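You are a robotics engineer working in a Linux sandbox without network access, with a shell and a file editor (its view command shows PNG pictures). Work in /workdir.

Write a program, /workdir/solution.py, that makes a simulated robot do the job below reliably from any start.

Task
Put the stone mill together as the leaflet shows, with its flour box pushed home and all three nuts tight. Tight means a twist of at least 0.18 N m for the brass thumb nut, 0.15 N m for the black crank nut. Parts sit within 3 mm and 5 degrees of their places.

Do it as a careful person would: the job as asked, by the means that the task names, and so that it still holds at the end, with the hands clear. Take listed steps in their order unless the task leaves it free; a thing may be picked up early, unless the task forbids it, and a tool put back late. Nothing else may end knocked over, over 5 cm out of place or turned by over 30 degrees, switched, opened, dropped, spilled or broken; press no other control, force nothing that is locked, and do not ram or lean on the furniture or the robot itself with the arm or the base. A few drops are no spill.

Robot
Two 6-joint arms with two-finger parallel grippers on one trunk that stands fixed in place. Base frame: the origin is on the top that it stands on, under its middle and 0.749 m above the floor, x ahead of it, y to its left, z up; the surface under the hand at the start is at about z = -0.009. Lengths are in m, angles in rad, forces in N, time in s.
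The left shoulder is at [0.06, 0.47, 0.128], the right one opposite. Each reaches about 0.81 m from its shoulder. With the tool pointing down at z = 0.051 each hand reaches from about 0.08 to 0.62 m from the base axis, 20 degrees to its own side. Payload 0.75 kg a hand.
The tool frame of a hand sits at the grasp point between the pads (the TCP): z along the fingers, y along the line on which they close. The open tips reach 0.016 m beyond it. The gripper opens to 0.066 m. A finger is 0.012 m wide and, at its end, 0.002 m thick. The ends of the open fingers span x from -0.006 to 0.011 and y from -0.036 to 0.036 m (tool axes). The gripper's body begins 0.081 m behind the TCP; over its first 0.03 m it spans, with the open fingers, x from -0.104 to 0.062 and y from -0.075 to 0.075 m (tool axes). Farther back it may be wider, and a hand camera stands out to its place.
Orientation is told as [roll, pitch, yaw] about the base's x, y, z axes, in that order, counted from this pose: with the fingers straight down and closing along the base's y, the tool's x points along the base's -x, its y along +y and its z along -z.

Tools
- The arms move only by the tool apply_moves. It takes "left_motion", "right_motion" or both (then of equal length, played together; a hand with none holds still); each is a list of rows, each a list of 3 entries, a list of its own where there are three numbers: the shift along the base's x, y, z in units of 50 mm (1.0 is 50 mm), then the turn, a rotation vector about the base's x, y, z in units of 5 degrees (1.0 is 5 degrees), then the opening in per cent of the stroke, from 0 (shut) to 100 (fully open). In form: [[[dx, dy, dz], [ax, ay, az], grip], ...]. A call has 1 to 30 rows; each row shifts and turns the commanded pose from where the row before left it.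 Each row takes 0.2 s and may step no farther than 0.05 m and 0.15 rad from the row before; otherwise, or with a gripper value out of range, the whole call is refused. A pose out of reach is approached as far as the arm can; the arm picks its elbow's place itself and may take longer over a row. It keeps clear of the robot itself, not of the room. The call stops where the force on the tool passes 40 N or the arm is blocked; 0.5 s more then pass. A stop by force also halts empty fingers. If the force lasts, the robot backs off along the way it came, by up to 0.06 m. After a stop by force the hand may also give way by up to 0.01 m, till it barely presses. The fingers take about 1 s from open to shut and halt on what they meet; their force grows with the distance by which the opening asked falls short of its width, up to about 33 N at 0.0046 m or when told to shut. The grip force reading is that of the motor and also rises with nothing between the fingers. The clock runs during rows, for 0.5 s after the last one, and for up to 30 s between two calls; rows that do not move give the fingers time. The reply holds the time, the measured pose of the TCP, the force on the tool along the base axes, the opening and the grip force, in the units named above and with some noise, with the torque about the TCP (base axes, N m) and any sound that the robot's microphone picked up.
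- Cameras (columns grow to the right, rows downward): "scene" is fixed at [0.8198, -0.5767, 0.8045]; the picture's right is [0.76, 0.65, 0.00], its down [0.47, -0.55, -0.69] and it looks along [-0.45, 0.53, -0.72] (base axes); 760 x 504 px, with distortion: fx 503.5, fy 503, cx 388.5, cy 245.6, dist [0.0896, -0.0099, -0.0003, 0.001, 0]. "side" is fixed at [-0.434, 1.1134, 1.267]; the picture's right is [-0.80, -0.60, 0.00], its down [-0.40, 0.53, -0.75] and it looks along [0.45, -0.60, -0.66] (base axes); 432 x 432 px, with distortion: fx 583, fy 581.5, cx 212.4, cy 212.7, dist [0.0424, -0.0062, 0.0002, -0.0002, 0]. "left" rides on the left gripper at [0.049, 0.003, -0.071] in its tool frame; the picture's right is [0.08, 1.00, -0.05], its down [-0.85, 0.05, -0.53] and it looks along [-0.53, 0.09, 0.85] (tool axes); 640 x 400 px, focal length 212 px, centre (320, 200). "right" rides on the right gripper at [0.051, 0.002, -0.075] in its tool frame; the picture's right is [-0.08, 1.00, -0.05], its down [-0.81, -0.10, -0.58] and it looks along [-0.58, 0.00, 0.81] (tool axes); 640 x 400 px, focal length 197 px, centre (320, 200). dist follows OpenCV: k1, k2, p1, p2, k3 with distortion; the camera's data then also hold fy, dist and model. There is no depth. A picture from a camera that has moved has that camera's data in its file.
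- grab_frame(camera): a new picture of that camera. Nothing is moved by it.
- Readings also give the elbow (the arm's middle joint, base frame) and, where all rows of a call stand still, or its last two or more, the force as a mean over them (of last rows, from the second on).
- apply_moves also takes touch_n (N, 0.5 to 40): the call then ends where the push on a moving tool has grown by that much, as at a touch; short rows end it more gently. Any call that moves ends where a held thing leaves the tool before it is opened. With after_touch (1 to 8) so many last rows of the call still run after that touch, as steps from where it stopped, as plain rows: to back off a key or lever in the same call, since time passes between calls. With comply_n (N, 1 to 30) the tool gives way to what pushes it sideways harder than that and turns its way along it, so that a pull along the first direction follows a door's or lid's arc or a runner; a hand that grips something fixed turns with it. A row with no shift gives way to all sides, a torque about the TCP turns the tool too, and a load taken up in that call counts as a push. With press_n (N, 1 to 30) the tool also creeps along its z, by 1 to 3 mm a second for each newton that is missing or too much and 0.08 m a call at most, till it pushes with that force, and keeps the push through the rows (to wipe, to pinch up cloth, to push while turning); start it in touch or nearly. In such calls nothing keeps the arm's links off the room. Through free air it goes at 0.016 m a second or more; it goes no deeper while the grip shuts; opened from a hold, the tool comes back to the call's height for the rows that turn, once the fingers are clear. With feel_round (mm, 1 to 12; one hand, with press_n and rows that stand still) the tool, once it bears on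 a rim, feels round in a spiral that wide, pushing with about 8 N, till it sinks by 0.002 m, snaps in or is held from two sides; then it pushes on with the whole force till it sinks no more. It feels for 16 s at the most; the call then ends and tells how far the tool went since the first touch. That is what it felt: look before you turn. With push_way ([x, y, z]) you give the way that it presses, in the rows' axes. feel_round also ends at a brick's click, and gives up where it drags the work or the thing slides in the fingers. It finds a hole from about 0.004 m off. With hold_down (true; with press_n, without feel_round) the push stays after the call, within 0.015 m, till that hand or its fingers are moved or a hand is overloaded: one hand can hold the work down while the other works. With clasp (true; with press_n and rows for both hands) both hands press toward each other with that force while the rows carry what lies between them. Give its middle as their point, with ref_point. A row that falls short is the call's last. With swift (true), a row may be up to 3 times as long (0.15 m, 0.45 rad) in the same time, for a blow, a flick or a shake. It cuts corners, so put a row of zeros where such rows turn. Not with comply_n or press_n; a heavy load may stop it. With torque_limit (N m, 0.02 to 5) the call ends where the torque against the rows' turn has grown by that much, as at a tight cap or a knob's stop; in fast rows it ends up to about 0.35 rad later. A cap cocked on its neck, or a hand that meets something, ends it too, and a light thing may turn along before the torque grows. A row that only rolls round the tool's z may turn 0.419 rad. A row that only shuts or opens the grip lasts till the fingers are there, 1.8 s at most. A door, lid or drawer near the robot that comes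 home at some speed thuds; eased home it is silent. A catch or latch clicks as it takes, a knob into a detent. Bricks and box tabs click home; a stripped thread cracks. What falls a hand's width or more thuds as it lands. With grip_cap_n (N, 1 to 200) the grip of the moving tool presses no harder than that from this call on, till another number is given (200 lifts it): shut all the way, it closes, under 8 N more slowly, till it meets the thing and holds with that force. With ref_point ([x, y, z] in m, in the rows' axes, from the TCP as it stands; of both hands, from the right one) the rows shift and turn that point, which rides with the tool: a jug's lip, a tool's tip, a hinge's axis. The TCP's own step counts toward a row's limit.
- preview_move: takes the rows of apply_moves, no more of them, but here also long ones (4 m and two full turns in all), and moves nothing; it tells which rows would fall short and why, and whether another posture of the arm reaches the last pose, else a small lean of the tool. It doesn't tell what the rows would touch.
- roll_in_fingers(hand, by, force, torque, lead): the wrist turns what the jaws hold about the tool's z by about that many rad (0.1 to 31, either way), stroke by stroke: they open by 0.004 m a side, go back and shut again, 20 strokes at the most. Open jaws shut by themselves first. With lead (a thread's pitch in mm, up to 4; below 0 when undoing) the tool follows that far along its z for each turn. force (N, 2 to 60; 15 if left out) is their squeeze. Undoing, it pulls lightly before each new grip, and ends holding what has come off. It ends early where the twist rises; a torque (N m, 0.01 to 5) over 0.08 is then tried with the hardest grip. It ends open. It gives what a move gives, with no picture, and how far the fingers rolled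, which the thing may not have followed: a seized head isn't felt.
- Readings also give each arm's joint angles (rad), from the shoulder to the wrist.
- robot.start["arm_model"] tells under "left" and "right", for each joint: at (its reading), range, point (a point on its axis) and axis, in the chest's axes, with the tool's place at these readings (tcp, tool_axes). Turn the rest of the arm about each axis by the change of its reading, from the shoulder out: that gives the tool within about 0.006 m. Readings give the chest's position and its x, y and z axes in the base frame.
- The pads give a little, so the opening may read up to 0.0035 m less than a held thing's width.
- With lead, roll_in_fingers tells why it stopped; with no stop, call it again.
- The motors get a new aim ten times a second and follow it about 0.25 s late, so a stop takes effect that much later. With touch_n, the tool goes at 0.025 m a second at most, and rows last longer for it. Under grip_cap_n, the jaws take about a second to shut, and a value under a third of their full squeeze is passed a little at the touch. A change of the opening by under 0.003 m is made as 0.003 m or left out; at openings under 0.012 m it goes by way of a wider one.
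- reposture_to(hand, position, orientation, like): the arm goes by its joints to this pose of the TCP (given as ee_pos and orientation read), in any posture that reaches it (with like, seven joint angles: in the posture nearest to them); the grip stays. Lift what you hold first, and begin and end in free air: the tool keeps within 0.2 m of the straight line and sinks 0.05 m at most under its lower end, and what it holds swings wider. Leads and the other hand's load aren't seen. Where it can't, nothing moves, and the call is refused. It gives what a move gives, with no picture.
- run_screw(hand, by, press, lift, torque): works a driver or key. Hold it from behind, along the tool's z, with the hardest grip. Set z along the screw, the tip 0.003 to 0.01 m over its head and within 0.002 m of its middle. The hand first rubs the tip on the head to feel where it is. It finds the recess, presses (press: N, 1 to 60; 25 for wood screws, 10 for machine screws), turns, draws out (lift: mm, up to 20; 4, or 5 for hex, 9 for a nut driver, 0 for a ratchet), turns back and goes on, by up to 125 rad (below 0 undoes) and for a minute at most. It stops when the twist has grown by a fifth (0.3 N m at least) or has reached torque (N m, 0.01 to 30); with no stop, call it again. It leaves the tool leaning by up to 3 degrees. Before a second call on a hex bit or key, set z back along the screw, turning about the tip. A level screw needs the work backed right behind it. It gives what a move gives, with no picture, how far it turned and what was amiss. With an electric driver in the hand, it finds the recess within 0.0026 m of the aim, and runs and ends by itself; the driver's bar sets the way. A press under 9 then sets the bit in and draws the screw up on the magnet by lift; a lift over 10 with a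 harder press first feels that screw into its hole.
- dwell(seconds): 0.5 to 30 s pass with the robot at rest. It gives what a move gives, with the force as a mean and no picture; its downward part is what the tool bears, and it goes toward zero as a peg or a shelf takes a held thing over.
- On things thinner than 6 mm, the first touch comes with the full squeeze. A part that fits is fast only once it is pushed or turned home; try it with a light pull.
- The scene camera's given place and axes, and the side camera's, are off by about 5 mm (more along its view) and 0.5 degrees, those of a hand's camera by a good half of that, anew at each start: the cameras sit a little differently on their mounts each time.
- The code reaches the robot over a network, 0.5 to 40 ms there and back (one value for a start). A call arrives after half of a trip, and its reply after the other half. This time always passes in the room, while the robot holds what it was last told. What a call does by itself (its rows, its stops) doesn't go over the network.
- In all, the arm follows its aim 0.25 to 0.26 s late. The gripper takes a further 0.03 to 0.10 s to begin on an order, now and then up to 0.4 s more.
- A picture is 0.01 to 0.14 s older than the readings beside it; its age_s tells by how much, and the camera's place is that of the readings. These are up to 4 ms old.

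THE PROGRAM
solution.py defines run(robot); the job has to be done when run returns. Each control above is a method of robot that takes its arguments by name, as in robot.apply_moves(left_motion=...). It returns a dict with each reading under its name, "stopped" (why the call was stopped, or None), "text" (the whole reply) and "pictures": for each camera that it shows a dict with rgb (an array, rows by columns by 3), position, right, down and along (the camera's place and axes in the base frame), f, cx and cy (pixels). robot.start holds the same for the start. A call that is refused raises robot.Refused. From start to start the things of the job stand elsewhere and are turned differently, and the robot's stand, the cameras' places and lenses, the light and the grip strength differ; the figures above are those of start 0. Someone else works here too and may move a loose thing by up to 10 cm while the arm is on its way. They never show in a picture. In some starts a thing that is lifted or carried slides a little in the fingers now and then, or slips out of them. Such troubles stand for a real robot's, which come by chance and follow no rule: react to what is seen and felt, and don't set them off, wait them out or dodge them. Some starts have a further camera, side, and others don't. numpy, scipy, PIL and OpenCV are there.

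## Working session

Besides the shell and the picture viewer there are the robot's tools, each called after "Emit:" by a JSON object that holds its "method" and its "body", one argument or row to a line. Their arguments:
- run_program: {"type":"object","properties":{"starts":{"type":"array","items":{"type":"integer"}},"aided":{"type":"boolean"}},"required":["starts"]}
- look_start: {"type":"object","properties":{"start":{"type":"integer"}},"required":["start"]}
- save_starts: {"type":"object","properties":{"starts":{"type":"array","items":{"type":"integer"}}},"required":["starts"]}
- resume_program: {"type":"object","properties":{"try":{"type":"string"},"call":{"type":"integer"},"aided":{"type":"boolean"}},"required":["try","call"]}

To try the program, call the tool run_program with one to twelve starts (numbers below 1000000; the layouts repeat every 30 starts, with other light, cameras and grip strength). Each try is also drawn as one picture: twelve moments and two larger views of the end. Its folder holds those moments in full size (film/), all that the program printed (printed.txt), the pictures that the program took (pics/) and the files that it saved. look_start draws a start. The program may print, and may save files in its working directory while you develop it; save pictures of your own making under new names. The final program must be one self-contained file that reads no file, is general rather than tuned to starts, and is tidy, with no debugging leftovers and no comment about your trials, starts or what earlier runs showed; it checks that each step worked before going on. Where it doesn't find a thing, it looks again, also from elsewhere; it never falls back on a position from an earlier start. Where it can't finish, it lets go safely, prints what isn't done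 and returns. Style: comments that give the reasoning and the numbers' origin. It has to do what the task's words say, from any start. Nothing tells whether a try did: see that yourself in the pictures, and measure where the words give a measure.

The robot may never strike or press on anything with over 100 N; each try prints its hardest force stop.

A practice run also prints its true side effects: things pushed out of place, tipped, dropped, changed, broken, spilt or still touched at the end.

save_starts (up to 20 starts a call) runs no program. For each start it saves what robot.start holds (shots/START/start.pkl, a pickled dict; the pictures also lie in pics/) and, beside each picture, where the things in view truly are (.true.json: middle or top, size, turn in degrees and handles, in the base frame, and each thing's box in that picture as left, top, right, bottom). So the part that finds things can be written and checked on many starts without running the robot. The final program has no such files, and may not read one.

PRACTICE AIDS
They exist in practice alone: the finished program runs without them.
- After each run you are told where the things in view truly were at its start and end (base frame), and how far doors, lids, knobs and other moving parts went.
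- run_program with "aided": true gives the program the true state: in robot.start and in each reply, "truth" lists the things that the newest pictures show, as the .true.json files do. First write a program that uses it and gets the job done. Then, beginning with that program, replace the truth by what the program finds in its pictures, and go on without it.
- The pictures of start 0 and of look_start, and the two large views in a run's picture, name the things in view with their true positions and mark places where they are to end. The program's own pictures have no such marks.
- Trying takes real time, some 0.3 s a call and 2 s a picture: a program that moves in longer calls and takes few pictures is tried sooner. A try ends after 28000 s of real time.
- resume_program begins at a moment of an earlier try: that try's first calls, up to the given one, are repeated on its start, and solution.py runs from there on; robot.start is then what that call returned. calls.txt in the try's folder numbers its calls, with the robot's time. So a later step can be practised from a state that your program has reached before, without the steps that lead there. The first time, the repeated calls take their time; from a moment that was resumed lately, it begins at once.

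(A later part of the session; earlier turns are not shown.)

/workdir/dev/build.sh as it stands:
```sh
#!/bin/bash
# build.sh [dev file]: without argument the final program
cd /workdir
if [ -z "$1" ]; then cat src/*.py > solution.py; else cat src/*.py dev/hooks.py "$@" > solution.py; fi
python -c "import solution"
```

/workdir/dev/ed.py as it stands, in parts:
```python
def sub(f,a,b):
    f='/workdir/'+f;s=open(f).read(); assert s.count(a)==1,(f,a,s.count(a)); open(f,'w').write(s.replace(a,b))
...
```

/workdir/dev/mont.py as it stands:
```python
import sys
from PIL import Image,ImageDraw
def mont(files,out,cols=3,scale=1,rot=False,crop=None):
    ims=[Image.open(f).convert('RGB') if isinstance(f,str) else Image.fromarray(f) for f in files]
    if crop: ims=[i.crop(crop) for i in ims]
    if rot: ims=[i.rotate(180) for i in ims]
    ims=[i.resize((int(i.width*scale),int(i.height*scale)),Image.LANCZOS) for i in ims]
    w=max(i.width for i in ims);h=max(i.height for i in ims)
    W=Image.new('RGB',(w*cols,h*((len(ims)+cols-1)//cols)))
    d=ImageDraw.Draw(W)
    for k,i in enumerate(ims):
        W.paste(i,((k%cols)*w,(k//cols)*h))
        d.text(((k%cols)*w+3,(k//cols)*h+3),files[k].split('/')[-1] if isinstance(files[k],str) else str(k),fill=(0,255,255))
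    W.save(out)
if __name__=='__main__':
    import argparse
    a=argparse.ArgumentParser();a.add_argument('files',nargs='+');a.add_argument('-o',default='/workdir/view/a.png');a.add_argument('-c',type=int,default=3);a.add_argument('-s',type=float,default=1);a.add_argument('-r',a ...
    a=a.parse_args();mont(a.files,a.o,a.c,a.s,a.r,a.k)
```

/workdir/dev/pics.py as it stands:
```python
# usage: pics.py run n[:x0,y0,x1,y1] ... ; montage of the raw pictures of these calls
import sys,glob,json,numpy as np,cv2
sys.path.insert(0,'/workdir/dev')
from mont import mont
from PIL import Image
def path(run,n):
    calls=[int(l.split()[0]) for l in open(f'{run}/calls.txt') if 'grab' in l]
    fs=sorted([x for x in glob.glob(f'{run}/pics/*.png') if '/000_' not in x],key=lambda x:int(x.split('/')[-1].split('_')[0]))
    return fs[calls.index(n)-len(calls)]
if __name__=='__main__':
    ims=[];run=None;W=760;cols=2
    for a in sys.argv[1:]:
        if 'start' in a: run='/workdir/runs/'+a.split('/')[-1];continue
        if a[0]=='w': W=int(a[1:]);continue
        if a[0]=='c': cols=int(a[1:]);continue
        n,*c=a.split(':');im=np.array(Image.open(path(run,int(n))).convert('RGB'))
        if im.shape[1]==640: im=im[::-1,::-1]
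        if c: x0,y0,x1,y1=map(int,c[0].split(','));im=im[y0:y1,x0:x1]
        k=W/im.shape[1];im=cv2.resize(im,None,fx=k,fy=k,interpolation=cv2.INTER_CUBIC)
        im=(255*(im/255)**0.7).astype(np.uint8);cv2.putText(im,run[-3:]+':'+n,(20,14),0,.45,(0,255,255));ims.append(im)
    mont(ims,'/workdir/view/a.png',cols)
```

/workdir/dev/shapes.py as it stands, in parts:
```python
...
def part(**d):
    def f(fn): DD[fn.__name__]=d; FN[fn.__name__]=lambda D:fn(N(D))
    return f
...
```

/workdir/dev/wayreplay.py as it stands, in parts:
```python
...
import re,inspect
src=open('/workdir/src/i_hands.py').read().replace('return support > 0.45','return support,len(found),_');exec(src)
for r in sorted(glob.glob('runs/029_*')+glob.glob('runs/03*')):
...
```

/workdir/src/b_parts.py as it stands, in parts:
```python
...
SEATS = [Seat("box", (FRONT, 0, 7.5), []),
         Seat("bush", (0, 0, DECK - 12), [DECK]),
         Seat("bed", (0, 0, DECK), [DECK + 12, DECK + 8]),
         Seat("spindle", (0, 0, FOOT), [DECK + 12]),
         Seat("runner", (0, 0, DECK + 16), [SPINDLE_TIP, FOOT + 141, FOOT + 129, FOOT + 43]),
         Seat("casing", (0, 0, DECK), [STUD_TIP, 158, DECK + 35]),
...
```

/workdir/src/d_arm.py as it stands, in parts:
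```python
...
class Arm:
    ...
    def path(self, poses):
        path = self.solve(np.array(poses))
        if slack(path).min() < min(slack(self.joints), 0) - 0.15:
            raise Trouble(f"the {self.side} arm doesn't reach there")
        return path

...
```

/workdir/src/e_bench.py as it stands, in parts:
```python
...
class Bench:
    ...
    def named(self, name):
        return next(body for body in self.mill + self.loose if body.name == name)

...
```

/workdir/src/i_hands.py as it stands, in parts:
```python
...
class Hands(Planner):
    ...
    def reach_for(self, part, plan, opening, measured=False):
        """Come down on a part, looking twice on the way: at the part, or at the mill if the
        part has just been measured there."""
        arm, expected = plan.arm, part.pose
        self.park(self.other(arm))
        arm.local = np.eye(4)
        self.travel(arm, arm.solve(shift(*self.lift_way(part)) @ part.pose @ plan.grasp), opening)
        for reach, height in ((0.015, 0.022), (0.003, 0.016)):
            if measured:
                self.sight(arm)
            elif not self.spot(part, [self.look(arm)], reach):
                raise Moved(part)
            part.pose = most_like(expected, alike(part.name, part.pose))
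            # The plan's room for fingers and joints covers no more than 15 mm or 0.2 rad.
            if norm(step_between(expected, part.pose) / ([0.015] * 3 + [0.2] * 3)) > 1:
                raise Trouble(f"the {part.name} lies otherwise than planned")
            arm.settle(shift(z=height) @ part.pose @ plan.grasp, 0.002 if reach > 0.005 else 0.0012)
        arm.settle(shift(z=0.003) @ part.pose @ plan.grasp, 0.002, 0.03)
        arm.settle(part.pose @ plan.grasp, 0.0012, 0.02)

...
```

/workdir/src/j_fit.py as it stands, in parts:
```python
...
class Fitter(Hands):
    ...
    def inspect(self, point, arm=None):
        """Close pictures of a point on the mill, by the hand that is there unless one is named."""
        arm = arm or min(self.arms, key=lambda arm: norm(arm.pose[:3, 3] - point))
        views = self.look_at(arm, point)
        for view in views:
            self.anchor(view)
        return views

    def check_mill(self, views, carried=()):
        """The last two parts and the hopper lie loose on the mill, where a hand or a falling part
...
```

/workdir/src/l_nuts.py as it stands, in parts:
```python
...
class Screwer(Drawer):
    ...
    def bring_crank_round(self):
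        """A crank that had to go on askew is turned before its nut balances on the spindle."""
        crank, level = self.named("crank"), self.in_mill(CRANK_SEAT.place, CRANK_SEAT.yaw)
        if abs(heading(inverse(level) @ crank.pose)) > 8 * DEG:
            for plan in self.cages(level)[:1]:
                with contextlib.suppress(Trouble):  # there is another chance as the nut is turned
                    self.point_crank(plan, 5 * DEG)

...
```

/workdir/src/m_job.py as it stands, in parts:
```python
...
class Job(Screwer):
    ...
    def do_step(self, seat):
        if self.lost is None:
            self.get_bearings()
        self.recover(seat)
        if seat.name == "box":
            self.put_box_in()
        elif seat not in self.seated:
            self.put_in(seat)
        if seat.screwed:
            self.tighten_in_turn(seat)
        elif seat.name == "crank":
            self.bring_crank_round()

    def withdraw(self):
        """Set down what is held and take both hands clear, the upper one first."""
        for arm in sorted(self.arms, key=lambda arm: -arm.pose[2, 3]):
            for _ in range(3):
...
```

```bash
cd /workdir && grep -v "settle\|STATE\|anchor" runs/036_start357/out.log | awk -F'[][ ]' '$2>=664 && $2<=700' | cut -c1-130; grep -v "settle\|STATE\|anchor" runs/036_start337/out.log | awk -F'[][ ]' '$2>=618 && $2<=636' | cut -c1-130; python dev/pics.py 036_start343 579 589 036_start357 678 680 036_start337 633 636 w640 c2
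```

```text
[665 1253s]   hold sup 0.72 n 422 [-0.1  0.  -0.1  0.   0.2  0.1] w 28.0
[667 1258s]     to [ -0.7 205.8] err [ 0.6  0.4 -1.9  0.3  0.  -0. ] F [ 16. -14.   5.] 
[668 1258s]   hold sup 0.72 n 418 [-0.1 -0.  -0.  -0.   0.1  0. ] w 28.0
[669 1262s]     to [ -0.7 199.7] err [-0.3  0.2 -2.3  0.1  0.1 -0. ] F [ 14. -14.   4.] 
[670 1262s]   hold sup 0.70 n 421 [ 0.1 -0.   0.1  0.2 -0.2  0.1] w 28.0
[671 1266s]     to [ -0.7 193.3] err [-0.5  0.2 -1.8  0.2  0.1 -0. ] F [ 17. -16.   5.] 
[672 1266s]   hold sup 0.70 n 420 [-0.1 -0.  -0.1  0.   0.2  0. ] w 28.0
[673 1270s]     to [ -0.7 187.4] err [-1.6  0.5  0.6  0.1  0.3  0. ] F [ 0. -1.  4.] 
[674 1270s]   hold sup 0.72 n 415 [ 0.  -0.   0.   0.1 -0.   0.1] w 28.0
[675 1274s]     to [ -0.6 184.2] err [-0.9  0.5 -0.5  0.1 -0.   0.1] F [ 4. -4.  6.] 
[676 1274s]   hold sup 0.72 n 410 [ 0.2  0.   0.2  0.  -0.4 -0. ] w 28.0
[677 1278s]     to [ -0.6 179.7] err [-0.8  0.9 -0.8  0.2  0.  -0.1] F [ 2. -2.  5.] 
[678 1278s]   hold sup 0.73 n 405 [-0.2 -0.  -0.1  0.1  0.3  0. ] w 28.0
[679 1282s]     to [  0. 175.] err [ 1.7 -0.2  1.8 -0.1 -0.3 -0. ] F [-10.  10.  -3.] 
[680 1282s]   hold sup 0.72 n 400 [-0.3 -0.  -0.6 -0.1  1.   0.2] w 28.2
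[681 1286s]     to [  0.  173.8] err [-0.  -0.4 -2.9  0.   0.1 -0. ] F [ 16. -16.   1.] 
[682 1286s]   hold sup 0.73 n 395 [ 0.2 -0.   0.1  0.  -0.3 -0. ] w 28.1
[683 1291s]     to [  0.  167.8] err [ 1.9 -0.9 -0.2 -0.2 -0.4 -0.3] F [ 19. -16.   3.] 
[684 1291s]   hold sup 0.70 n 383 [ 0.  -0.1  0.2  0.4 -0.1  0.2] w 28.1
[685 1295s]     to [  0.  164.4] err [ 2.1  0.5  2.5 -0.3 -0.8 -0.4] F [ 4. -5.  4.] 
[686 1295s]   hold sup 0.70 n 381 [ 0.  -0.1  0.1  0.1 -0.4  0.2] w 28.1
[687 1298s]     to [ -0.4 171.6] err [ 2.3  0.4  1.2  0.1 -0.3 -0.3] F [  0.   3. -11.] 
[688 1298s]   hold sup 0.74 n 392 [ 1.2 -0.   0.8 -0.6 -0.9 -0.1] w 28.1
[689 1302s]     to [ -0.4 167.9] err [ 2.6 -1.1  0.1 -0.3 -0.6 -0.1] F [ 20. -20.   3.] 
[690 1302s]   hold sup 0.72 n 384 [ 0.1 -0.   0.1  0.1 -0.7  0.4] w 28.1
[691 1306s]     to [ -0.4 164.7] err [ 2.8 -0.7  2.2 -0.4 -0.6  0.1] F [ 18. -17.   4.] 
[692 1306s]   hold sup 0.70 n 383 [ 0.1  0.  -0.  -0.2 -0.5  0.2] w 28.1
[693 1309s]     to [ -0.4 156.5] err [ 2.7 -0.4  2.8 -0.4 -0.6  0.2] F [ 14. -11.   9.] 
[694 1312s]     to [  0. 155.] err [ 2.3 -0.   4.  -0.5 -0.5  0.1] F [ 1. -1.  3.] 
[695 1312s]   hold sup 0.74 n 310 [-0.3  0.1 -0.2 -0.6 -2.   0.2] w 28.1
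[696 1314s]     to [ -0.4 159.9] err [ 1.5  0.7 -1.6  0.2 -0.1 -0.2] F [ 4. -4. -6.] 
[697 1314s]   hold sup 0.71 n 345 [ 0.3 -0.   0.1  0.  -0.3  0. ] w 28.1
[698 1318s]     to [ -0.4 154.4] err [ 0.7  0.4  3.3  0.  -0.4 -0.5] F [ 7. -7.  3.] 
[699 1318s]   hold sup 0.73 n 310 [-0.6 -0.  -0.3  0.  -0.   0. ] w 28.1
[699 1318s]  EASE bridge True 33 [  0.2   1.5 157.7   0.3   1.  179.3] [([-0.2, 1.3, 157.2], -89, 0)]
[618 1190s]   hold sup 0.72 n 123 [-0.4  0.   0.   0.1 -1.2 -0.1] w 17.7
[621 1195s]   hold sup 0.80 n 124 [-0.1 -0.   0.4 -0.1  1.5  0. ] w 17.7
[623 1197s]   hold sup 0.84 n 121 [-0.1 -0.   0.5 -0.   0.3  0. ] w 17.7
[625 1201s]     to [  0.  171.8] err [-0.2 -0.2  1.  -0.  -0.1 -0. ] F [ 11. -15.   6.] 
[626 1204s]     to [  0.  168.8] err [-0.5  0.1 -0.5 -0.1 -0.  -0.1] F [-1.  0. -1.] 
[627 1207s]     to [  0.  164.3] err [ 0.3  0.3 -0.6  0.  -0.   0.2] F [-2.  1.  3.] 
[628 1209s]     to [  0.  151.6] err [ 0.1 -0.3 -1.7  0.1  0.1 -0.4] F [ 1. -3.  6.] 
[629 1211s]     to [  0.  137.8] err [-0.3  0.   0.1 -0.1  0.2  0.2] F [ 1. -2.  8.] 
[630 1212s]     to [  0. 126.] err [-0.   0.1 -1.5  0.1 -0.  -0.1] F [ 1. -4.  6.] 
[631 1214s]     to [  0.  112.5] err [-0.1 -0.1 -1.3  0.2  0.1  0.1] F [ 2. -2.  6.] 
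[632 1217s]     to [ -0.  107.1] err [-0.3 -1.3  2.1 -0.2  0.1 -0. ] F [ 6. -8. 12.] 
[633 1217s]   hold sup 0.73 n 105 [ 0.2 -0.5  0.1  0.5  0.8 -0.1] w 17.7
[633 1217s]  EASE pillar True 9 [ -0.9  55.2 109.6  -0.1   0.5 -30.1] [([0.7, 51.9, 110.7], -154, 0), ([-1.4, -60.1, 110.7], -52, 
[636 1220s]  SEEN pillar 1 0.66 [  0.4  55.9 109.7   0.3  -0.2 -30.2] [([0.7, 51.9, 110.7], -154, 0), ([-1.3, -59.1, 110.7], -49, 
[636 1220s] ===== bridge
```

View /workdir/view/a.png

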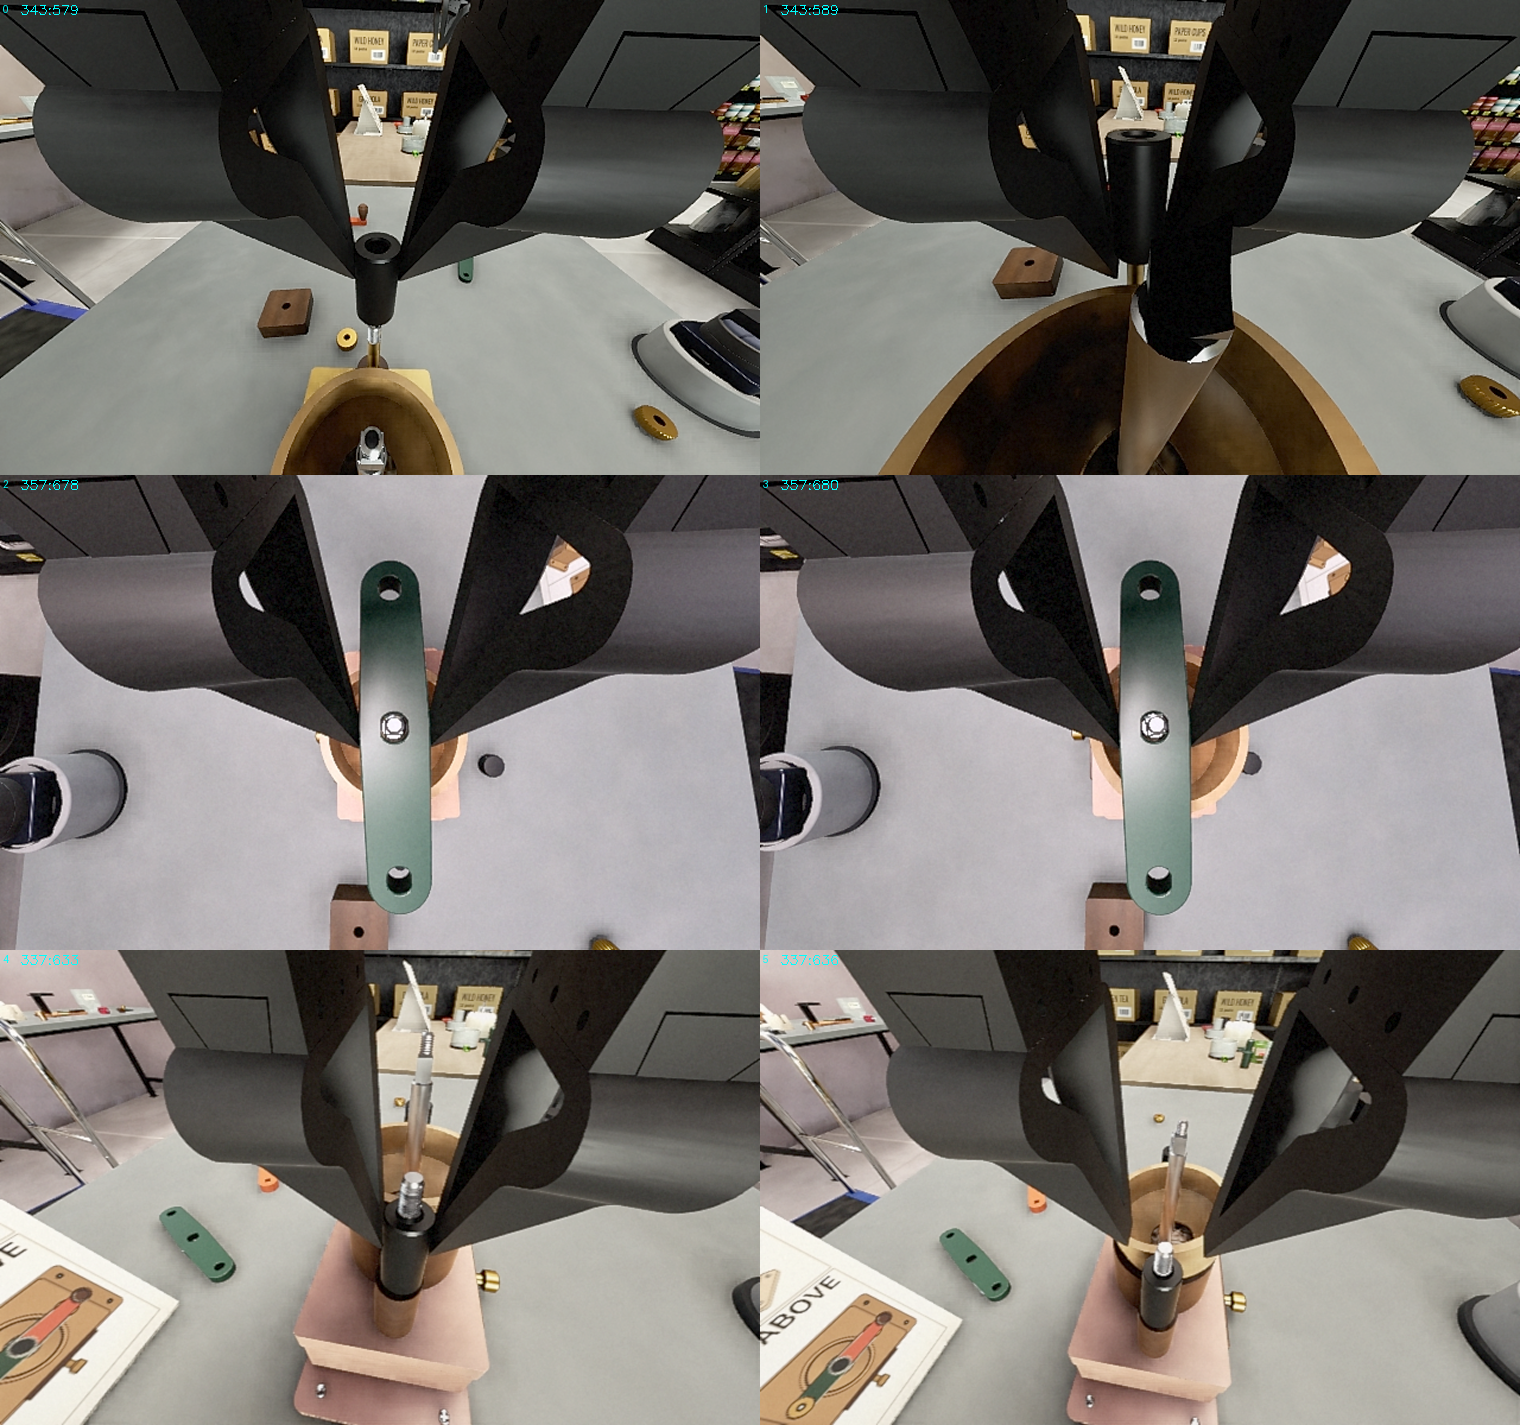

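```bash
cd /workdir && cat src/l_nuts.py src/k_box.py
```

```text
# ======================================================================================
# Running the nuts down and tightening them
# ======================================================================================

NUT_TURNS = 6.0        # from a thread's tip to the seat: 7.5 mm of M8, or 5 mm of M5
STEPS = 48             # of a stroke in a full turn: each is 0.13 rad, so it fits in a row
LIGHT_GRIP = 12        # N; the pads then slip on a seated nut at about 0.2 N m
FULL_GRIP = 200        # N; this lifts the cap on the grip
TIGHT = 0.3            # N m; the task's 0.18 and 0.15, and room for the reading's error
ENOUGH = 0.22          # N m; will do where the pads keep slipping even in the hardest grip
RUNNING = 0.1          # N m; a nut that isn't seated yet reads less than this
NUT_SPARE = 0.012      # the opening beyond a nut's width, on the way back
CAGE_SPARE = 0.005     # the same for the fingers round the crank's handle
CAGE_PLAY = 1.5 * DEG  # what that leaves the crank to either side
CAGE_GIVE = 5 * DEG    # of the arm that holds the crank, under the last pull on the nut


class Screwer(Drawer):
    """The whole hand goes round a nut, not just the wrist's roll. So the tool may lean where an
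    upright one would be out of reach or in the other hand's way."""

    def arc(self, arm, nut, hold, opening, other):
        """The cost and the tool poses of the best stroke that turns a nut clockwise: a long
        one, with room for the fingers also when the nut has gone down by 7 mm."""
        tools = nut.pose @ turn(2, -np.arange(2 * STEPS) * 2 * np.pi / STEPS) @ hold
        costs = self.effort(arm, shift(z=-0.007) @ tools, opening + 0.008, 0.01 * UP,
                            [nut, self.named("bridge")], other)
        jerks = np.abs(np.diff(arm.solve(tools), axis=0)).max(1) > 0.4
        best = np.inf, tools[:0]
        for first, count in itertools.product(range(STEPS), range(6, STEPS - 6)):
            run = slice(first, first + count)
            cost = costs[run].max() + 40 / count
            if cost < best[0] and not jerks[run][:-1].any():
                best = cost, tools[run]
        return best

    def best_stroke(self, nut, arms, other=()):
        """The cost, the tool poses and the arm, of all leans of the tool and all these arms."""
        hold, = HOLDS[nut.name]
        poses = (shift(*np.multiply(hold.point, self.scale * MM))
                 @ turn(1, np.pi + np.radians(range(-60, 61, 10))) @ shift(*-PAD))
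        opening = hold.width * self.scale * MM + NUT_SPARE
        strokes = [(*self.arc(arm, nut, pose, opening, other), arm)
                   for arm in arms for pose in poses]
        return min(strokes, key=lambda stroke: stroke[0])

    def cages(self, level):
        """Plans to lead the crank by its handle to a level pose, the cheapest first."""
        crank, plans = self.named("crank"), []
        holds, (width, *_), _ = grasps(crank, BY_HANDLE)
        way = level @ turn(2, np.linspace(heading(inverse(level) @ crank.pose), 0, 6))
        tools = shift(z=-0.003) @ way[:, None] @ holds
        for arm in self.arms:
            costs = self.effort(arm, tools, width + TAKE_SPARE, 0.03 * UP, [crank]).max(0)
            smooth = np.abs(np.diff(arm.solve(tools), axis=0)).max((0, 2)) < 0.6
            plans += [Plan(costs[k], arm, holds[k], width, level)
                      for k in np.flatnonzero(np.isfinite(costs) & smooth)]
        return sorted(plans, key=lambda plan: plan.cost)

    def plan_cage(self, nut, level):
        """A plan for the hand at the handle, which leans outward to leave the nut free, and a
        stroke for the other hand. Of the plans that lean alike only the cheapest is weighed."""
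        options = {}
        for cage in self.cages(level):
            outward = round(np.degrees(np.arcsin(-cage.grasp[0, 2])), -1)
            kind = cage.arm, outward, cage.grasp[2, 0] > 0
            if outward >= 30 and kind not in options:
                # The helper counts as 12 mm nearer: the robot keeps its two hands apart.
                tool = shift(z=-0.003) @ level @ shift(-0.012) @ cage.grasp
                near = cage.arm.bodies(tool, cage.width + CAGE_SPARE)
                cost, *stroke = self.best_stroke(nut, [self.other(cage.arm)], near)
                options[kind] = cost + cage.cost / 3, cage, stroke
        return min(options.values(), key=lambda option: option[0],
                   default=(np.inf, None, (None, None)))

    def crank_error(self, plan):
        """Bring the open fingers up to the handle; give how far the crank is turned from where
        the leaflet shows it."""
        arm, crank = plan.arm, self.named("crank")
        self.park(self.other(arm))
        self.travel(arm, arm.solve(crank.pose @ plan.grasp @ shift(z=-0.035)), plan.width + 0.03)
        self.spot(crank, [self.sight(arm)], 0.01)
        return heading(inverse(plan.goal) @ crank.pose)

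    def cage(self, plan, start, end):
        """Put the fingers loosely round the handle: it can't go round, but it can come level.
        Then lead it from the one error to the other."""
        arm = plan.arm
        tools = (shift(z=-0.003) @ plan.goal @ turn(2, np.linspace(start, end, 6)) @ plan.grasp
                 @ shift(z=0.003))
        arm.settle(tools[0], 0.0015, 0.03)
        arm.set_opening(plan.width + CAGE_SPARE)
        arm.trace(tools, touching=True)
        self.named("crank").pose = plan.goal

    def open_cage(self, plan):
        plan.arm.set_opening(plan.width + 0.03)
        plan.arm.move(plan.arm.pose @ shift(z=-0.035), 0.04)

    def point_crank(self, plan, allowed):
        """Turn the crank till it is seen to point as the leaflet shows, within that angle."""
        for _ in range(4):
            error = self.crank_error(plan)
            if abs(error) < allowed:
                return
            self.cage(plan, error, -np.sign(error) * CAGE_PLAY)
            self.open_cage(plan)

    def bring_crank_round(self):
        """A crank that had to go on askew is turned before its nut balances on the spindle."""
        crank, level = self.named("crank"), self.in_mill(CRANK_SEAT.place, CRANK_SEAT.yaw)
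        if abs(heading(inverse(level) @ crank.pose)) > 8 * DEG:
            for plan in self.cages(level)[:1]:
                with contextlib.suppress(Trouble):  # there is another chance as the nut is turned
                    self.point_crank(plan, 5 * DEG)

    def twist(self, arm):
        """The torque on a nut. Of all joints the wrist's roll has the least friction (0.04 N m),
        and it feels the share that lies along the tool."""
        along = arm.told_pose[:3, 2]
        return np.dot(arm.reply[arm.side + "_ft_torque"], along) / along[2] - 0.04

    def pull_tight(self, arm, tools):
        """Turn on in steps of 4 degrees till the twist is TIGHT; give the highest one felt.
        A leaning tool reads it less steadily, so there two readings in a row have to agree."""
        tools = [tool for a, b in zip(tools[:12], tools[1:])
                 for tool in (nudged(a, step_between(a, b) / 2), b)]
        twists, peak, span = [0.0], 0.0, 1 + (lean(tools[0]) < 155 * DEG)
        for tool in tools:
            arm.trace([tool], touching=True)
            twists.append(self.twist(arm))
            peak = max(peak, np.mean(twists[-span:]))
            if peak > TIGHT or (len(twists) > 7 and peak < RUNNING):
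                break
        return peak

    def screw(self, arm, tools, nut, seat):
        """Run a nut down with a light grip, stroke by stroke, and pull it tight with a hard one.
        Gives the turns that it took; None if it didn't come tight."""
        opening = HOLDS[nut.name][0].width * self.scale * MM + NUT_SPARE
        way = max((nut.pose - self.in_mill(seat.place))[2, 3], 0)
        # A nut that is most of the way down already is tried for tightness at once.
        needed, next_try = (NUT_TURNS, NUT_TURNS + 0.2) if way > 0.0035 else (2.0, 0.0)
        self.travel(arm, arm.solve(shift(z=0.025) @ tools[0]), opening)
        self.sight(arm)
        turns, peaks, tight = 0.0, [], False
        while not tight and turns < needed + 4 and np.sum(np.greater(peaks, RUNNING)) < 5:
            stroke = shift(z=-way * min(turns / needed, 1)) @ tools
            arm.settle(stroke[0], 0.0012)
            if turns < next_try:
                arm.set_opening(0, grip_cap_n=LIGHT_GRIP)
                # Far from the seat, a rise of the twist is only the joints' friction.
                limit = RUNNING if turns > needed - 2 else 0.5
                if not arm.trace(stroke[1:], touching=True, torque_limit=limit):
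                    next_try = turns
            else:
                arm.set_opening(0, grip_cap_n=FULL_GRIP)
                peaks.append(self.pull_tight(arm, stroke))
                tight = peaks[-1] > TIGHT or (len(peaks) > 1 and min(peaks[-2:]) > ENOUGH)
                next_try = turns + 0.5 * (peaks[-1] < RUNNING)
            arm.set_opening(opening, grip_cap_n=FULL_GRIP)
            reached = np.argmin(norm(arm.solve(stroke) - arm.joints))
            turns += max(reached, 1) / STEPS
            if not tight:
                arm.trace(stroke[reached::-1])
                arm.restate_aim()
        arm.move(shift(z=0.03) @ arm.pose, 0.05)
        nut.pose = shift(z=-way) @ nut.pose
        return turns if tight else None

    def tighten(self, seat):
        """Make a nut tight and see that it is down; give the turns that it took."""
        nut = self.seated[seat]
        nut.pose = self.over_seat(seat, self.in_mill(seat.place), self.place_of(nut.pose)[2])
        if seat.name == "crank nut":  # the spindle turns freely, so the crank has to be held
            for yaw in CRANK_SEAT.yaw, heading(inverse(self.base.pose) @ self.named("crank").pose):
                cost, cage, (tools, arm) = self.plan_cage(nut, self.in_mill(CRANK_SEAT.place, yaw))
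                if np.isfinite(cost):
                    break
        else:
            (cost, tools, arm), cage = self.best_stroke(nut, self.arms), None
        if not np.isfinite(cost):
            raise Stuck(f"the {seat.name} can't be reached for turning")
        if cage:
            self.cage(cage, self.crank_error(cage), CAGE_PLAY + CAGE_GIVE)
        else:
            self.park(self.other(arm))
        try:
            turns = self.screw(arm, tools, nut, seat)
        finally:
            if cage:
                self.open_cage(cage)
        views = self.inspect(nut.middle, arm)
        support = self.measure_among(nut, shift(z=np.array([0, 0.003, 0.006])) @ nut.pose, views)
        if support < 0.35 and not turns:
            raise Moved(self.count_out(seat), "has come off")
        if not turns or self.place_of(nut.pose)[2] > seat.place[2] + 2.5:
            raise Trouble(f"the {seat.name} isn't tight")
        if cage:
            self.point_crank(cage, 2 * DEG)
        return turns

    def tighten_in_turn(self, seat):
        """Either thumb nut may press the bridge down and so loosen the other one. They are
        tightened in turn till one is found to be tight still."""
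        self.tighten(seat)
        before = SEATS[SEATS.index(seat) - 1]
        if before.name == seat.name:
            for other in (before, seat, before):
                if self.tighten(other) < 0.6:
                    break


# ======================================================================================
# The flour box
# ======================================================================================

BOX_OUT = 38     # mm; this far out, the finger behind its front is still clear of the base
BOX_FORCE = 30   # N; a drawer is said to take up to 25


class Drawer(Fitter):
    """The box's place is told by how far it stands out of the base, in mm."""

    def box_pose(self, out, lift=0.0, aside=0.0):
        return self.in_mill((FRONT - out, aside, BOX_SEAT.rest + lift))

    def box_out(self, pose):
        return FRONT - self.base.to_shape(apply(pose, 0.02 * UP))[0]

    def entered(self, box):
        """Whether the box's far end is in the base's opening."""
        x, y, z = self.base.to_shape(box.to_world([BOX_LENGTH, 0, 0]))
        return FRONT - 2 < x < FRONT + BOX_LENGTH + 9 and abs(y) < 9 and z < 20

    def slide(self, arm, end, most, lift=0.0, aside=0.0):
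        """Push the held box in till it stands out by so much; False if it won't go. The force
        grows till the box gives, and is taken off again: the arm would spring 2 mm a newton."""
        def tool(out):
            return self.box_pose(out, lift + 0.8, aside) @ inverse(arm.held.pose)

        out, force, gone = self.box_out(arm.load.pose), 0.0, 0.0
        while out > end and force <= most:
            arm.push(tool(max(out - 3 - np.clip(gone, 0, 7), end - 2)),
                     arm.held.to_world([BOX_LENGTH, 0, 19]), force * self.base.pose[:3, 0])
            gone = out - (out := self.box_out(arm.load.pose))
            if gone > 2 and out < 4:  # as good as home; a last firm push will do
                most = min(most, force + 6)
            force = max(force + (3 if gone < 1.5 else -2 if gone > 9 else 0), 0)
        arm.move(tool(out), touching=True)
        return out <= end

    def slide_in(self, arm):
        """Bring the held box to the opening and slide it in as far as this hold allows. Where it
        catches, it backs off and comes again a little aside. How far it got tells what is amiss
        with its height: the sill stands out by 5.7 mm and the lintel by 2.7 mm."""
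        def tool(out, higher):
            return self.box_pose(BOX_LENGTH + out, lift + higher, aside) @ inverse(arm.held.pose)

        lift = aside = 0.0
        self.travel(arm, arm.solve(tool(18, 30)))
        self.sight(arm)
        arm.move(tool(14, 6), 0.04)
        for count, aside in enumerate((0, 1.2, -1.2, 0, 2.4, -2.4, 0)):
            self.sight(arm)
            arm.settle(tool(5, 1.5), 0.001, 0.02)
            if self.slide(arm, BOX_LENGTH - 5, min(6 + 6 * count, BOX_FORCE), lift, aside):
                self.slide(arm, BOX_OUT + 8, BOX_FORCE, lift / 2, aside / 2)
                return self.let_go(arm)
            short = self.box_out(arm.load.pose) - BOX_LENGTH
            lift += 1.5 if short > 3.5 else -1.2 if short > 0.5 else 0
            arm.move(tool(8, 1.5), 0.02, touching=True)
        arm.move(tool(18, 6), 0.02, touching=True)
        self.shunned.append((arm, arm.joints))
        raise Trouble("the box doesn't go in")

    def seen_in_base(self, box):
        """Look closely for the box anywhere along its way, and measure it. Far out, its front
        sinks to the table."""
        outs = np.arange(0, BOX_LENGTH + 6, 3)
        sunk = np.clip((outs - 30) / 4, 0, BOX_SEAT.rest)
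        poses = [self.box_pose(out, -low) @ turn(1, -low / max(out, 1))
                 for out, low in zip(outs, sunk) if abs(out - self.box_out(box.pose)) < 20]
        return self.measure_among(box, poses, self.inspect(box.to_world([-10, 0, 25]))) > 0.3

    def push_home(self, box):
        """Push it in by its knob till it is seen to be home. It is held low, since its front
        clears the lintel by only 2 mm. The pictures err by 1 mm, at worst by 2.5, so what is
        left after several firm pushes from different sides is taken for that."""
        for lift, allowed in ((-1.5, 1.5), (-3, 1.5), (-3, 2), (-4, 3), (-1.5, 3.5)):
            plan = self.plan(box, self.box_pose(0)[None], 0.02 * UP, holds=BY_KNOB)
            if plan.arm is None:
                break
            arm = plan.arm
            self.grip(box, plan)
            self.sight(arm)
            self.slide(arm, -15, BOX_FORCE, lift)  # wrist and pads give by up to 10 mm unnoticed
            self.shunned.append((arm, arm.joints))
            box = self.let_go(arm, 0.04 * UP - 0.02 * self.base.pose[:3, 0])
            box.pose = self.box_pose(max(self.box_out(box.pose), 0))
            if not self.seen_in_base(box):
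                raise Moved(box)
            if self.box_out(box.pose) < allowed:
                return self.count_in(box, BOX_SEAT)
        raise Stuck("the box doesn't go home")
```

```bash
cd /workdir && cat dev/easestat.py | head -30; python dev/easestat.py 036 2>&1 | tail -30; grep -h "PULL" runs/036*/out.log | awk -F']' '{print $2}' | awk '{print $NF}' | sort -n | tr '\n' ' '
```

```text
import re,sys,glob
import numpy as np
rows=[]
for f in sorted(sum([glob.glob('runs/%s_*/out.log'%b) for b in sys.argv[1:]],[])):
    errs=[]
    for l in open(f):
        m=re.search(r'to \[(.*?)\] err \[(.*?)\]',l)
        if m and 'push' not in l: errs.append([float(x) for x in m.group(2).split()])
        if 'SLIDE' in l: errs=[]
        m=re.search(r'EASE (.*?) (True|False|None) (\d+) (\[.*?\]|None) (.*)',l)
        if m:
            e=np.array(errs or [[0]*6]); errs=[]
            rows.append((m.group(1),f.split('/')[1],l.split()[0],m.group(2),int(m.group(3)),np.hypot(e[:,0],e[:,1]).max(),m.group(4),m.group(5)))
names=[]
for r in rows:
    if r[0] not in names: names.append(r[0])
for n in names:
    R=[r for r in rows if r[0]==n]
    print(n,len(R),'calls',sorted(r[4] for r in R),'\n   maxlat',' '.join('%.1f'%x for x in sorted(r[5] for r in R)[-12:]))
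for r in rows:
    if r[3]!='True' or r[5]>4: print(*r[:5],'%.1f'%r[5],r[6],r[7][:90])
print()
for r in rows:
    if 'nut' in r[0] and r[6]!='None':
        v=[float(x) for x in r[6][1:-1].split()]
        off=np.hypot(v[0],abs(v[1])-56*(r[0]=='thumb nut')); tilt=np.hypot(v[3],v[4])
        if off>1.3 or tilt>3: print(*r[:5],'off %.1f tilt %.1f z %.1f'%(off,tilt,v[2]),r[7][:90])
   maxlat 0.4 0.5 0.5 0.5 0.5 0.7 0.7 0.9 1.1 1.1 1.3 1.4
bed 12 calls [4, 4, 5, 5, 5, 5, 5, 5, 6, 7, 7, 7] 
   maxlat 0.6 0.6 0.7 0.7 0.8 0.8 0.9 1.2 1.3 1.4 1.6 2.0
spindle 12 calls [4, 4, 5, 5, 5, 5, 6, 6, 6, 7, 9, 10] 
   maxlat 0.6 1.0 1.3 1.4 1.5 1.6 1.9 2.5 2.6 3.0 3.2 3.3
runner 12 calls [12, 15, 17, 18, 19, 20, 21, 21, 32, 34, 44, 64] 
   maxlat 2.1 2.2 2.3 2.3 2.5 2.5 2.6 2.8 3.1 3.3 3.4 4.7
casing 12 calls [14, 14, 14, 14, 15, 16, 16, 18, 20, 21, 27, 41] 
   maxlat 0.9 1.0 1.1 1.2 1.2 1.3 1.3 1.4 1.4 1.4 1.6 1.9
hopper 15 calls [2, 3, 4, 4, 4, 4, 4, 4, 4, 4, 4, 5, 5, 5, 8] 
   maxlat 1.3 1.4 1.4 1.4 1.5 1.5 1.8 1.8 1.8 1.8 1.9 2.0
pillar 24 calls [8, 8, 8, 8, 9, 9, 9, 9, 9, 9, 9, 9, 9, 10, 10, 10, 11, 11, 13, 14, 14, 15, 18, 22] 
   maxlat 1.5 1.5 1.6 1.6 1.7 1.7 2.0 2.1 2.1 2.1 2.9 2.9
bridge 13 calls [18, 18, 19, 19, 20, 21, 21, 22, 23, 27, 28, 33, 46] 
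   maxlat 1.4 1.4 1.4 1.5 1.5 1.6 2.1 2.1 2.5 2.9 2.9 4.9
thumb nut 24 calls [2, 2, 2, 3, 3, 3, 3, 3, 3, 3, 3, 3, 4, 4, 4, 4, 7, 7, 7, 8, 8, 9, 9, 9] 
   maxlat 1.2 1.3 1.3 1.4 1.5 1.6 1.6 1.7 1.8 2.1 2.8 2.9
crank 12 calls [8, 8, 8, 10, 10, 10, 10, 10, 12, 12, 12, 18] 
   maxlat 0.8 0.9 1.0 1.0 1.1 1.1 1.2 1.3 1.4 1.9 2.0 2.2
crank nut 12 calls [3, 3, 3, 3, 4, 4, 7, 7, 12, 13, 13, 23] 
   maxlat 0.7 0.8 1.1 1.1 1.1 1.6 2.0 2.3 2.4 2.4 2.7 2.8
bridge 036_start335 [903 False 46 4.9 [  7.1  -1.8 198.9   0.6  -0.2  -0. ] [([11.1, -3.8, 198.8], 89, 3)]
runner 036_start357 [459 True 32 4.7 [-0.9  2.7 84.2 -1.2  0.4 -1.7] [([-0.2, 4.2, 83.7], -1, 2)]

crank nut 036_start334 [966 True 7 off 1.6 tilt 0.6 z 204.0 [([-9.5, 3.3, 205.7], -15, 1)]
crank nut 036_start335 [1419 True 3 off 1.5 tilt 0.1 z 202.9 [([6.0, -2.2, 206.1], 73, 0)]
crank nut 036_start338 [977 True 13 off 1.9 tilt 0.2 z 205.2 [([-2.1, -6.0, 205.8], 15, 1)]
crank nut 036_start340 [1141 True 23 off 2.1 tilt 0.6 z 206.7 [([1.4, -3.9, 204.5], -183, 1)]
crank nut 036_start353 [1110 True 4 off 1.7 tilt 1.5 z 202.7 [([-2.5, -1.6, 204.8], 15, 1)]
crank nut 036_start357 [1193 True 12 off 1.7 tilt 0.1 z 205.6 [([0.9, -0.6, 204.2], -30, 1)]
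-0.04 -0.02 -0.02 0. [0.31 [0.33 0.01 0.01 0.01 0.02 0.02 0.04 0.05 0.17 0.22 0.25 0.26 0.28 0.29 0.3 0.3 0.3 0.3 0.31 0.31 0.31 0.31 0.31 0.31 0.31 0.31 0.31 0.32 0.32 0.32 0.32 0.32 0.32 0.32 0.32 0.32 0.33 0.34 0.34 0.34 0.34 0.34 0.35 0.35 0.35 0.35 0.36 0.36 0.36 0.37 0.37 0.38 0.38 0.4 0.41 0.41 0.41 0.46 
```

```bash
cd /workdir && python - <<'EOF'
import sys; sys.path.insert(0,'dev')
from ed import *
sub('src/m_job.py','''            self.bring_crank_round()

''','''            self.bring_crank_round()
        if seat is SEATS[-1]:  # nothing holds the hopper down, so it gets a last look
            self.check_mill(self.inspect(self.named("hopper").middle))

''')
sub('src/i_hands.py','f"the {part.name} lies otherwise than planned"','f"seen from close by, the {part.name} needs another hold"')
EOF
cat src/a_geometry.py | head -60; grep -n "def park" -A22 src/e_bench.py; dev/par.sh dev/dry.py 17 20 2>&1 | tail
```

```text
"""Puts the stone mill together in the leaflet's order.

The parts fit with about 0.5 mm of play, while the arms' readings are off by millimetres and
degrees and their force readings are mostly friction. So the work is done by sight: each part
is modelled as a solid, and its edges are fitted to the pictures of the hands' cameras.

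1. Find the mill's base and calibrate both arms on it; then find the loose parts.
2. For each part: choose an arm and a hold, measure the part from close by, take it, measure
   how it lies in the fingers, ease it into its place, let go, and see that it rests there.
3. Slide the flour box in and push it home by its knob. Run the nuts down stroke by stroke and
   pull them tight by the wrist's torque; for the crank nut, the other hand holds the crank.
4. If a part has been moved or has slipped out, search for it and do that step again.

The classes from Bench to Job each add one of these skills to the one before. Lengths are in m
and angles in rad, but shapes and places on the mill are in mm.
"""

import collections
import contextlib
import functools
import itertools

import cv2
import numpy as np
from scipy import ndimage
from scipy.optimize import least_squares, linear_sum_assignment
from scipy.sparse.csgraph import dijkstra
from scipy.spatial.transform import Rotation

MM = 0.001
DEG = np.pi / 180
UP = np.array([0.0, 0.0, 1.0])


# ======================================================================================
# Poses (4 x 4 matrices) and solids
# ======================================================================================

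def make_pose(axes, origin):
    """This and the next four also work on stacks of poses."""
    pose = np.zeros(np.broadcast_shapes(np.shape(axes)[:-2], np.shape(origin)[:-1]) + (4, 4))
    pose[..., :3, :3], pose[..., :3, 3], pose[..., 3, 3] = axes, origin, 1
    return pose


def shift(x=0.0, y=0.0, z=0.0):
    return make_pose(np.eye(3), np.stack(np.broadcast_arrays(x, y, z), -1))


def turn(axis, angle):
    """Rotation about the x (0), y (1) or z (2) axis."""
    i, j = (axis + 1) % 3, (axis + 2) % 3
    pose = np.tile(np.eye(4), np.shape(angle) + (1, 1))
    pose[..., i, i] = pose[..., j, j] = np.cos(angle)
    pose[..., j, i], pose[..., i, j] = np.sin(angle), -np.sin(angle)
    return pose


def inverse(pose):
    axes = np.swapaxes(pose[..., :3, :3], -1, -2)
190:    def park(self, arm):
191-        """Fold the arm up over its own side of the table."""
192-        if np.abs(arm.joints - PARKED).max() > 0.25:
193-            self.travel(arm, PARKED, None if arm.held else STROKE)
194-
195-    def lookouts(self, arm, point, distances, dips, rolls=(0,), slant=20):
196-        """Joint angles from which the hand's camera sees a point, with the distance, the
197-        sight's dip and bearing, and the roll about it. The sight passes the fingertips at a
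198-        slant of 27 degrees to the fingers; at a smaller one they don't hide the point."""
199-        distance, dip, bearing, roll = combinations(distances, np.radians(dips),
200-                                                    np.arange(24) * 15 * DEG, np.radians(rolls))
201-        poses = (shift(*point) @ turn(2, bearing) @ turn(1, np.pi / 2 + dip) @ turn(2, roll)
202-                 @ shift(z=-distance) @ turn(1, slant * DEG) @ shift(*-arm.mount[:3, 3]))
203-        joints = arm.solve(poses)
204-        usable = slack(joints) > 0.08
205-        return [values[usable] for values in (joints, distance, dip, bearing, roll)]
206-
207-    def go_to_best(self, arm, joints, costs, room=0.025):
208-        """Take the open hand to the cheapest joint angles with room and a way; give their index."""
209-        order, tries = np.argsort(costs), 0
210-        for first in range(0, len(order), 40):
211-            batch = order[first:first + 40]
212-            for index in batch[self.room(arm, joints[batch], STROKE) > room]:
17 171s sim 1628 [bedL3.6/0 [boxL3.9/40 !3s !34s !4s !2s runL5.4/50 <l a293 t0> <l a285 t0> <l a293 t0> !7s !13s !3s cager0>-90 <l a263 t10> !3s !5s
20 107s sim 1681 [runL2.8/0 !2s [busL4.4/40 !6s !3s !4s <l a285 t0> <l a285 t0> <l a285 t10> cagel0>-90 <r a60 t40>
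```

```bash
cd /workdir && awk 'length>100' src/*.py; cp -r src backup/src_batchH && dev/build.sh && wc -l solution.py && grep -n "open(\|pickle\|truth" solution.py
```

```text
2875 solution.py
```

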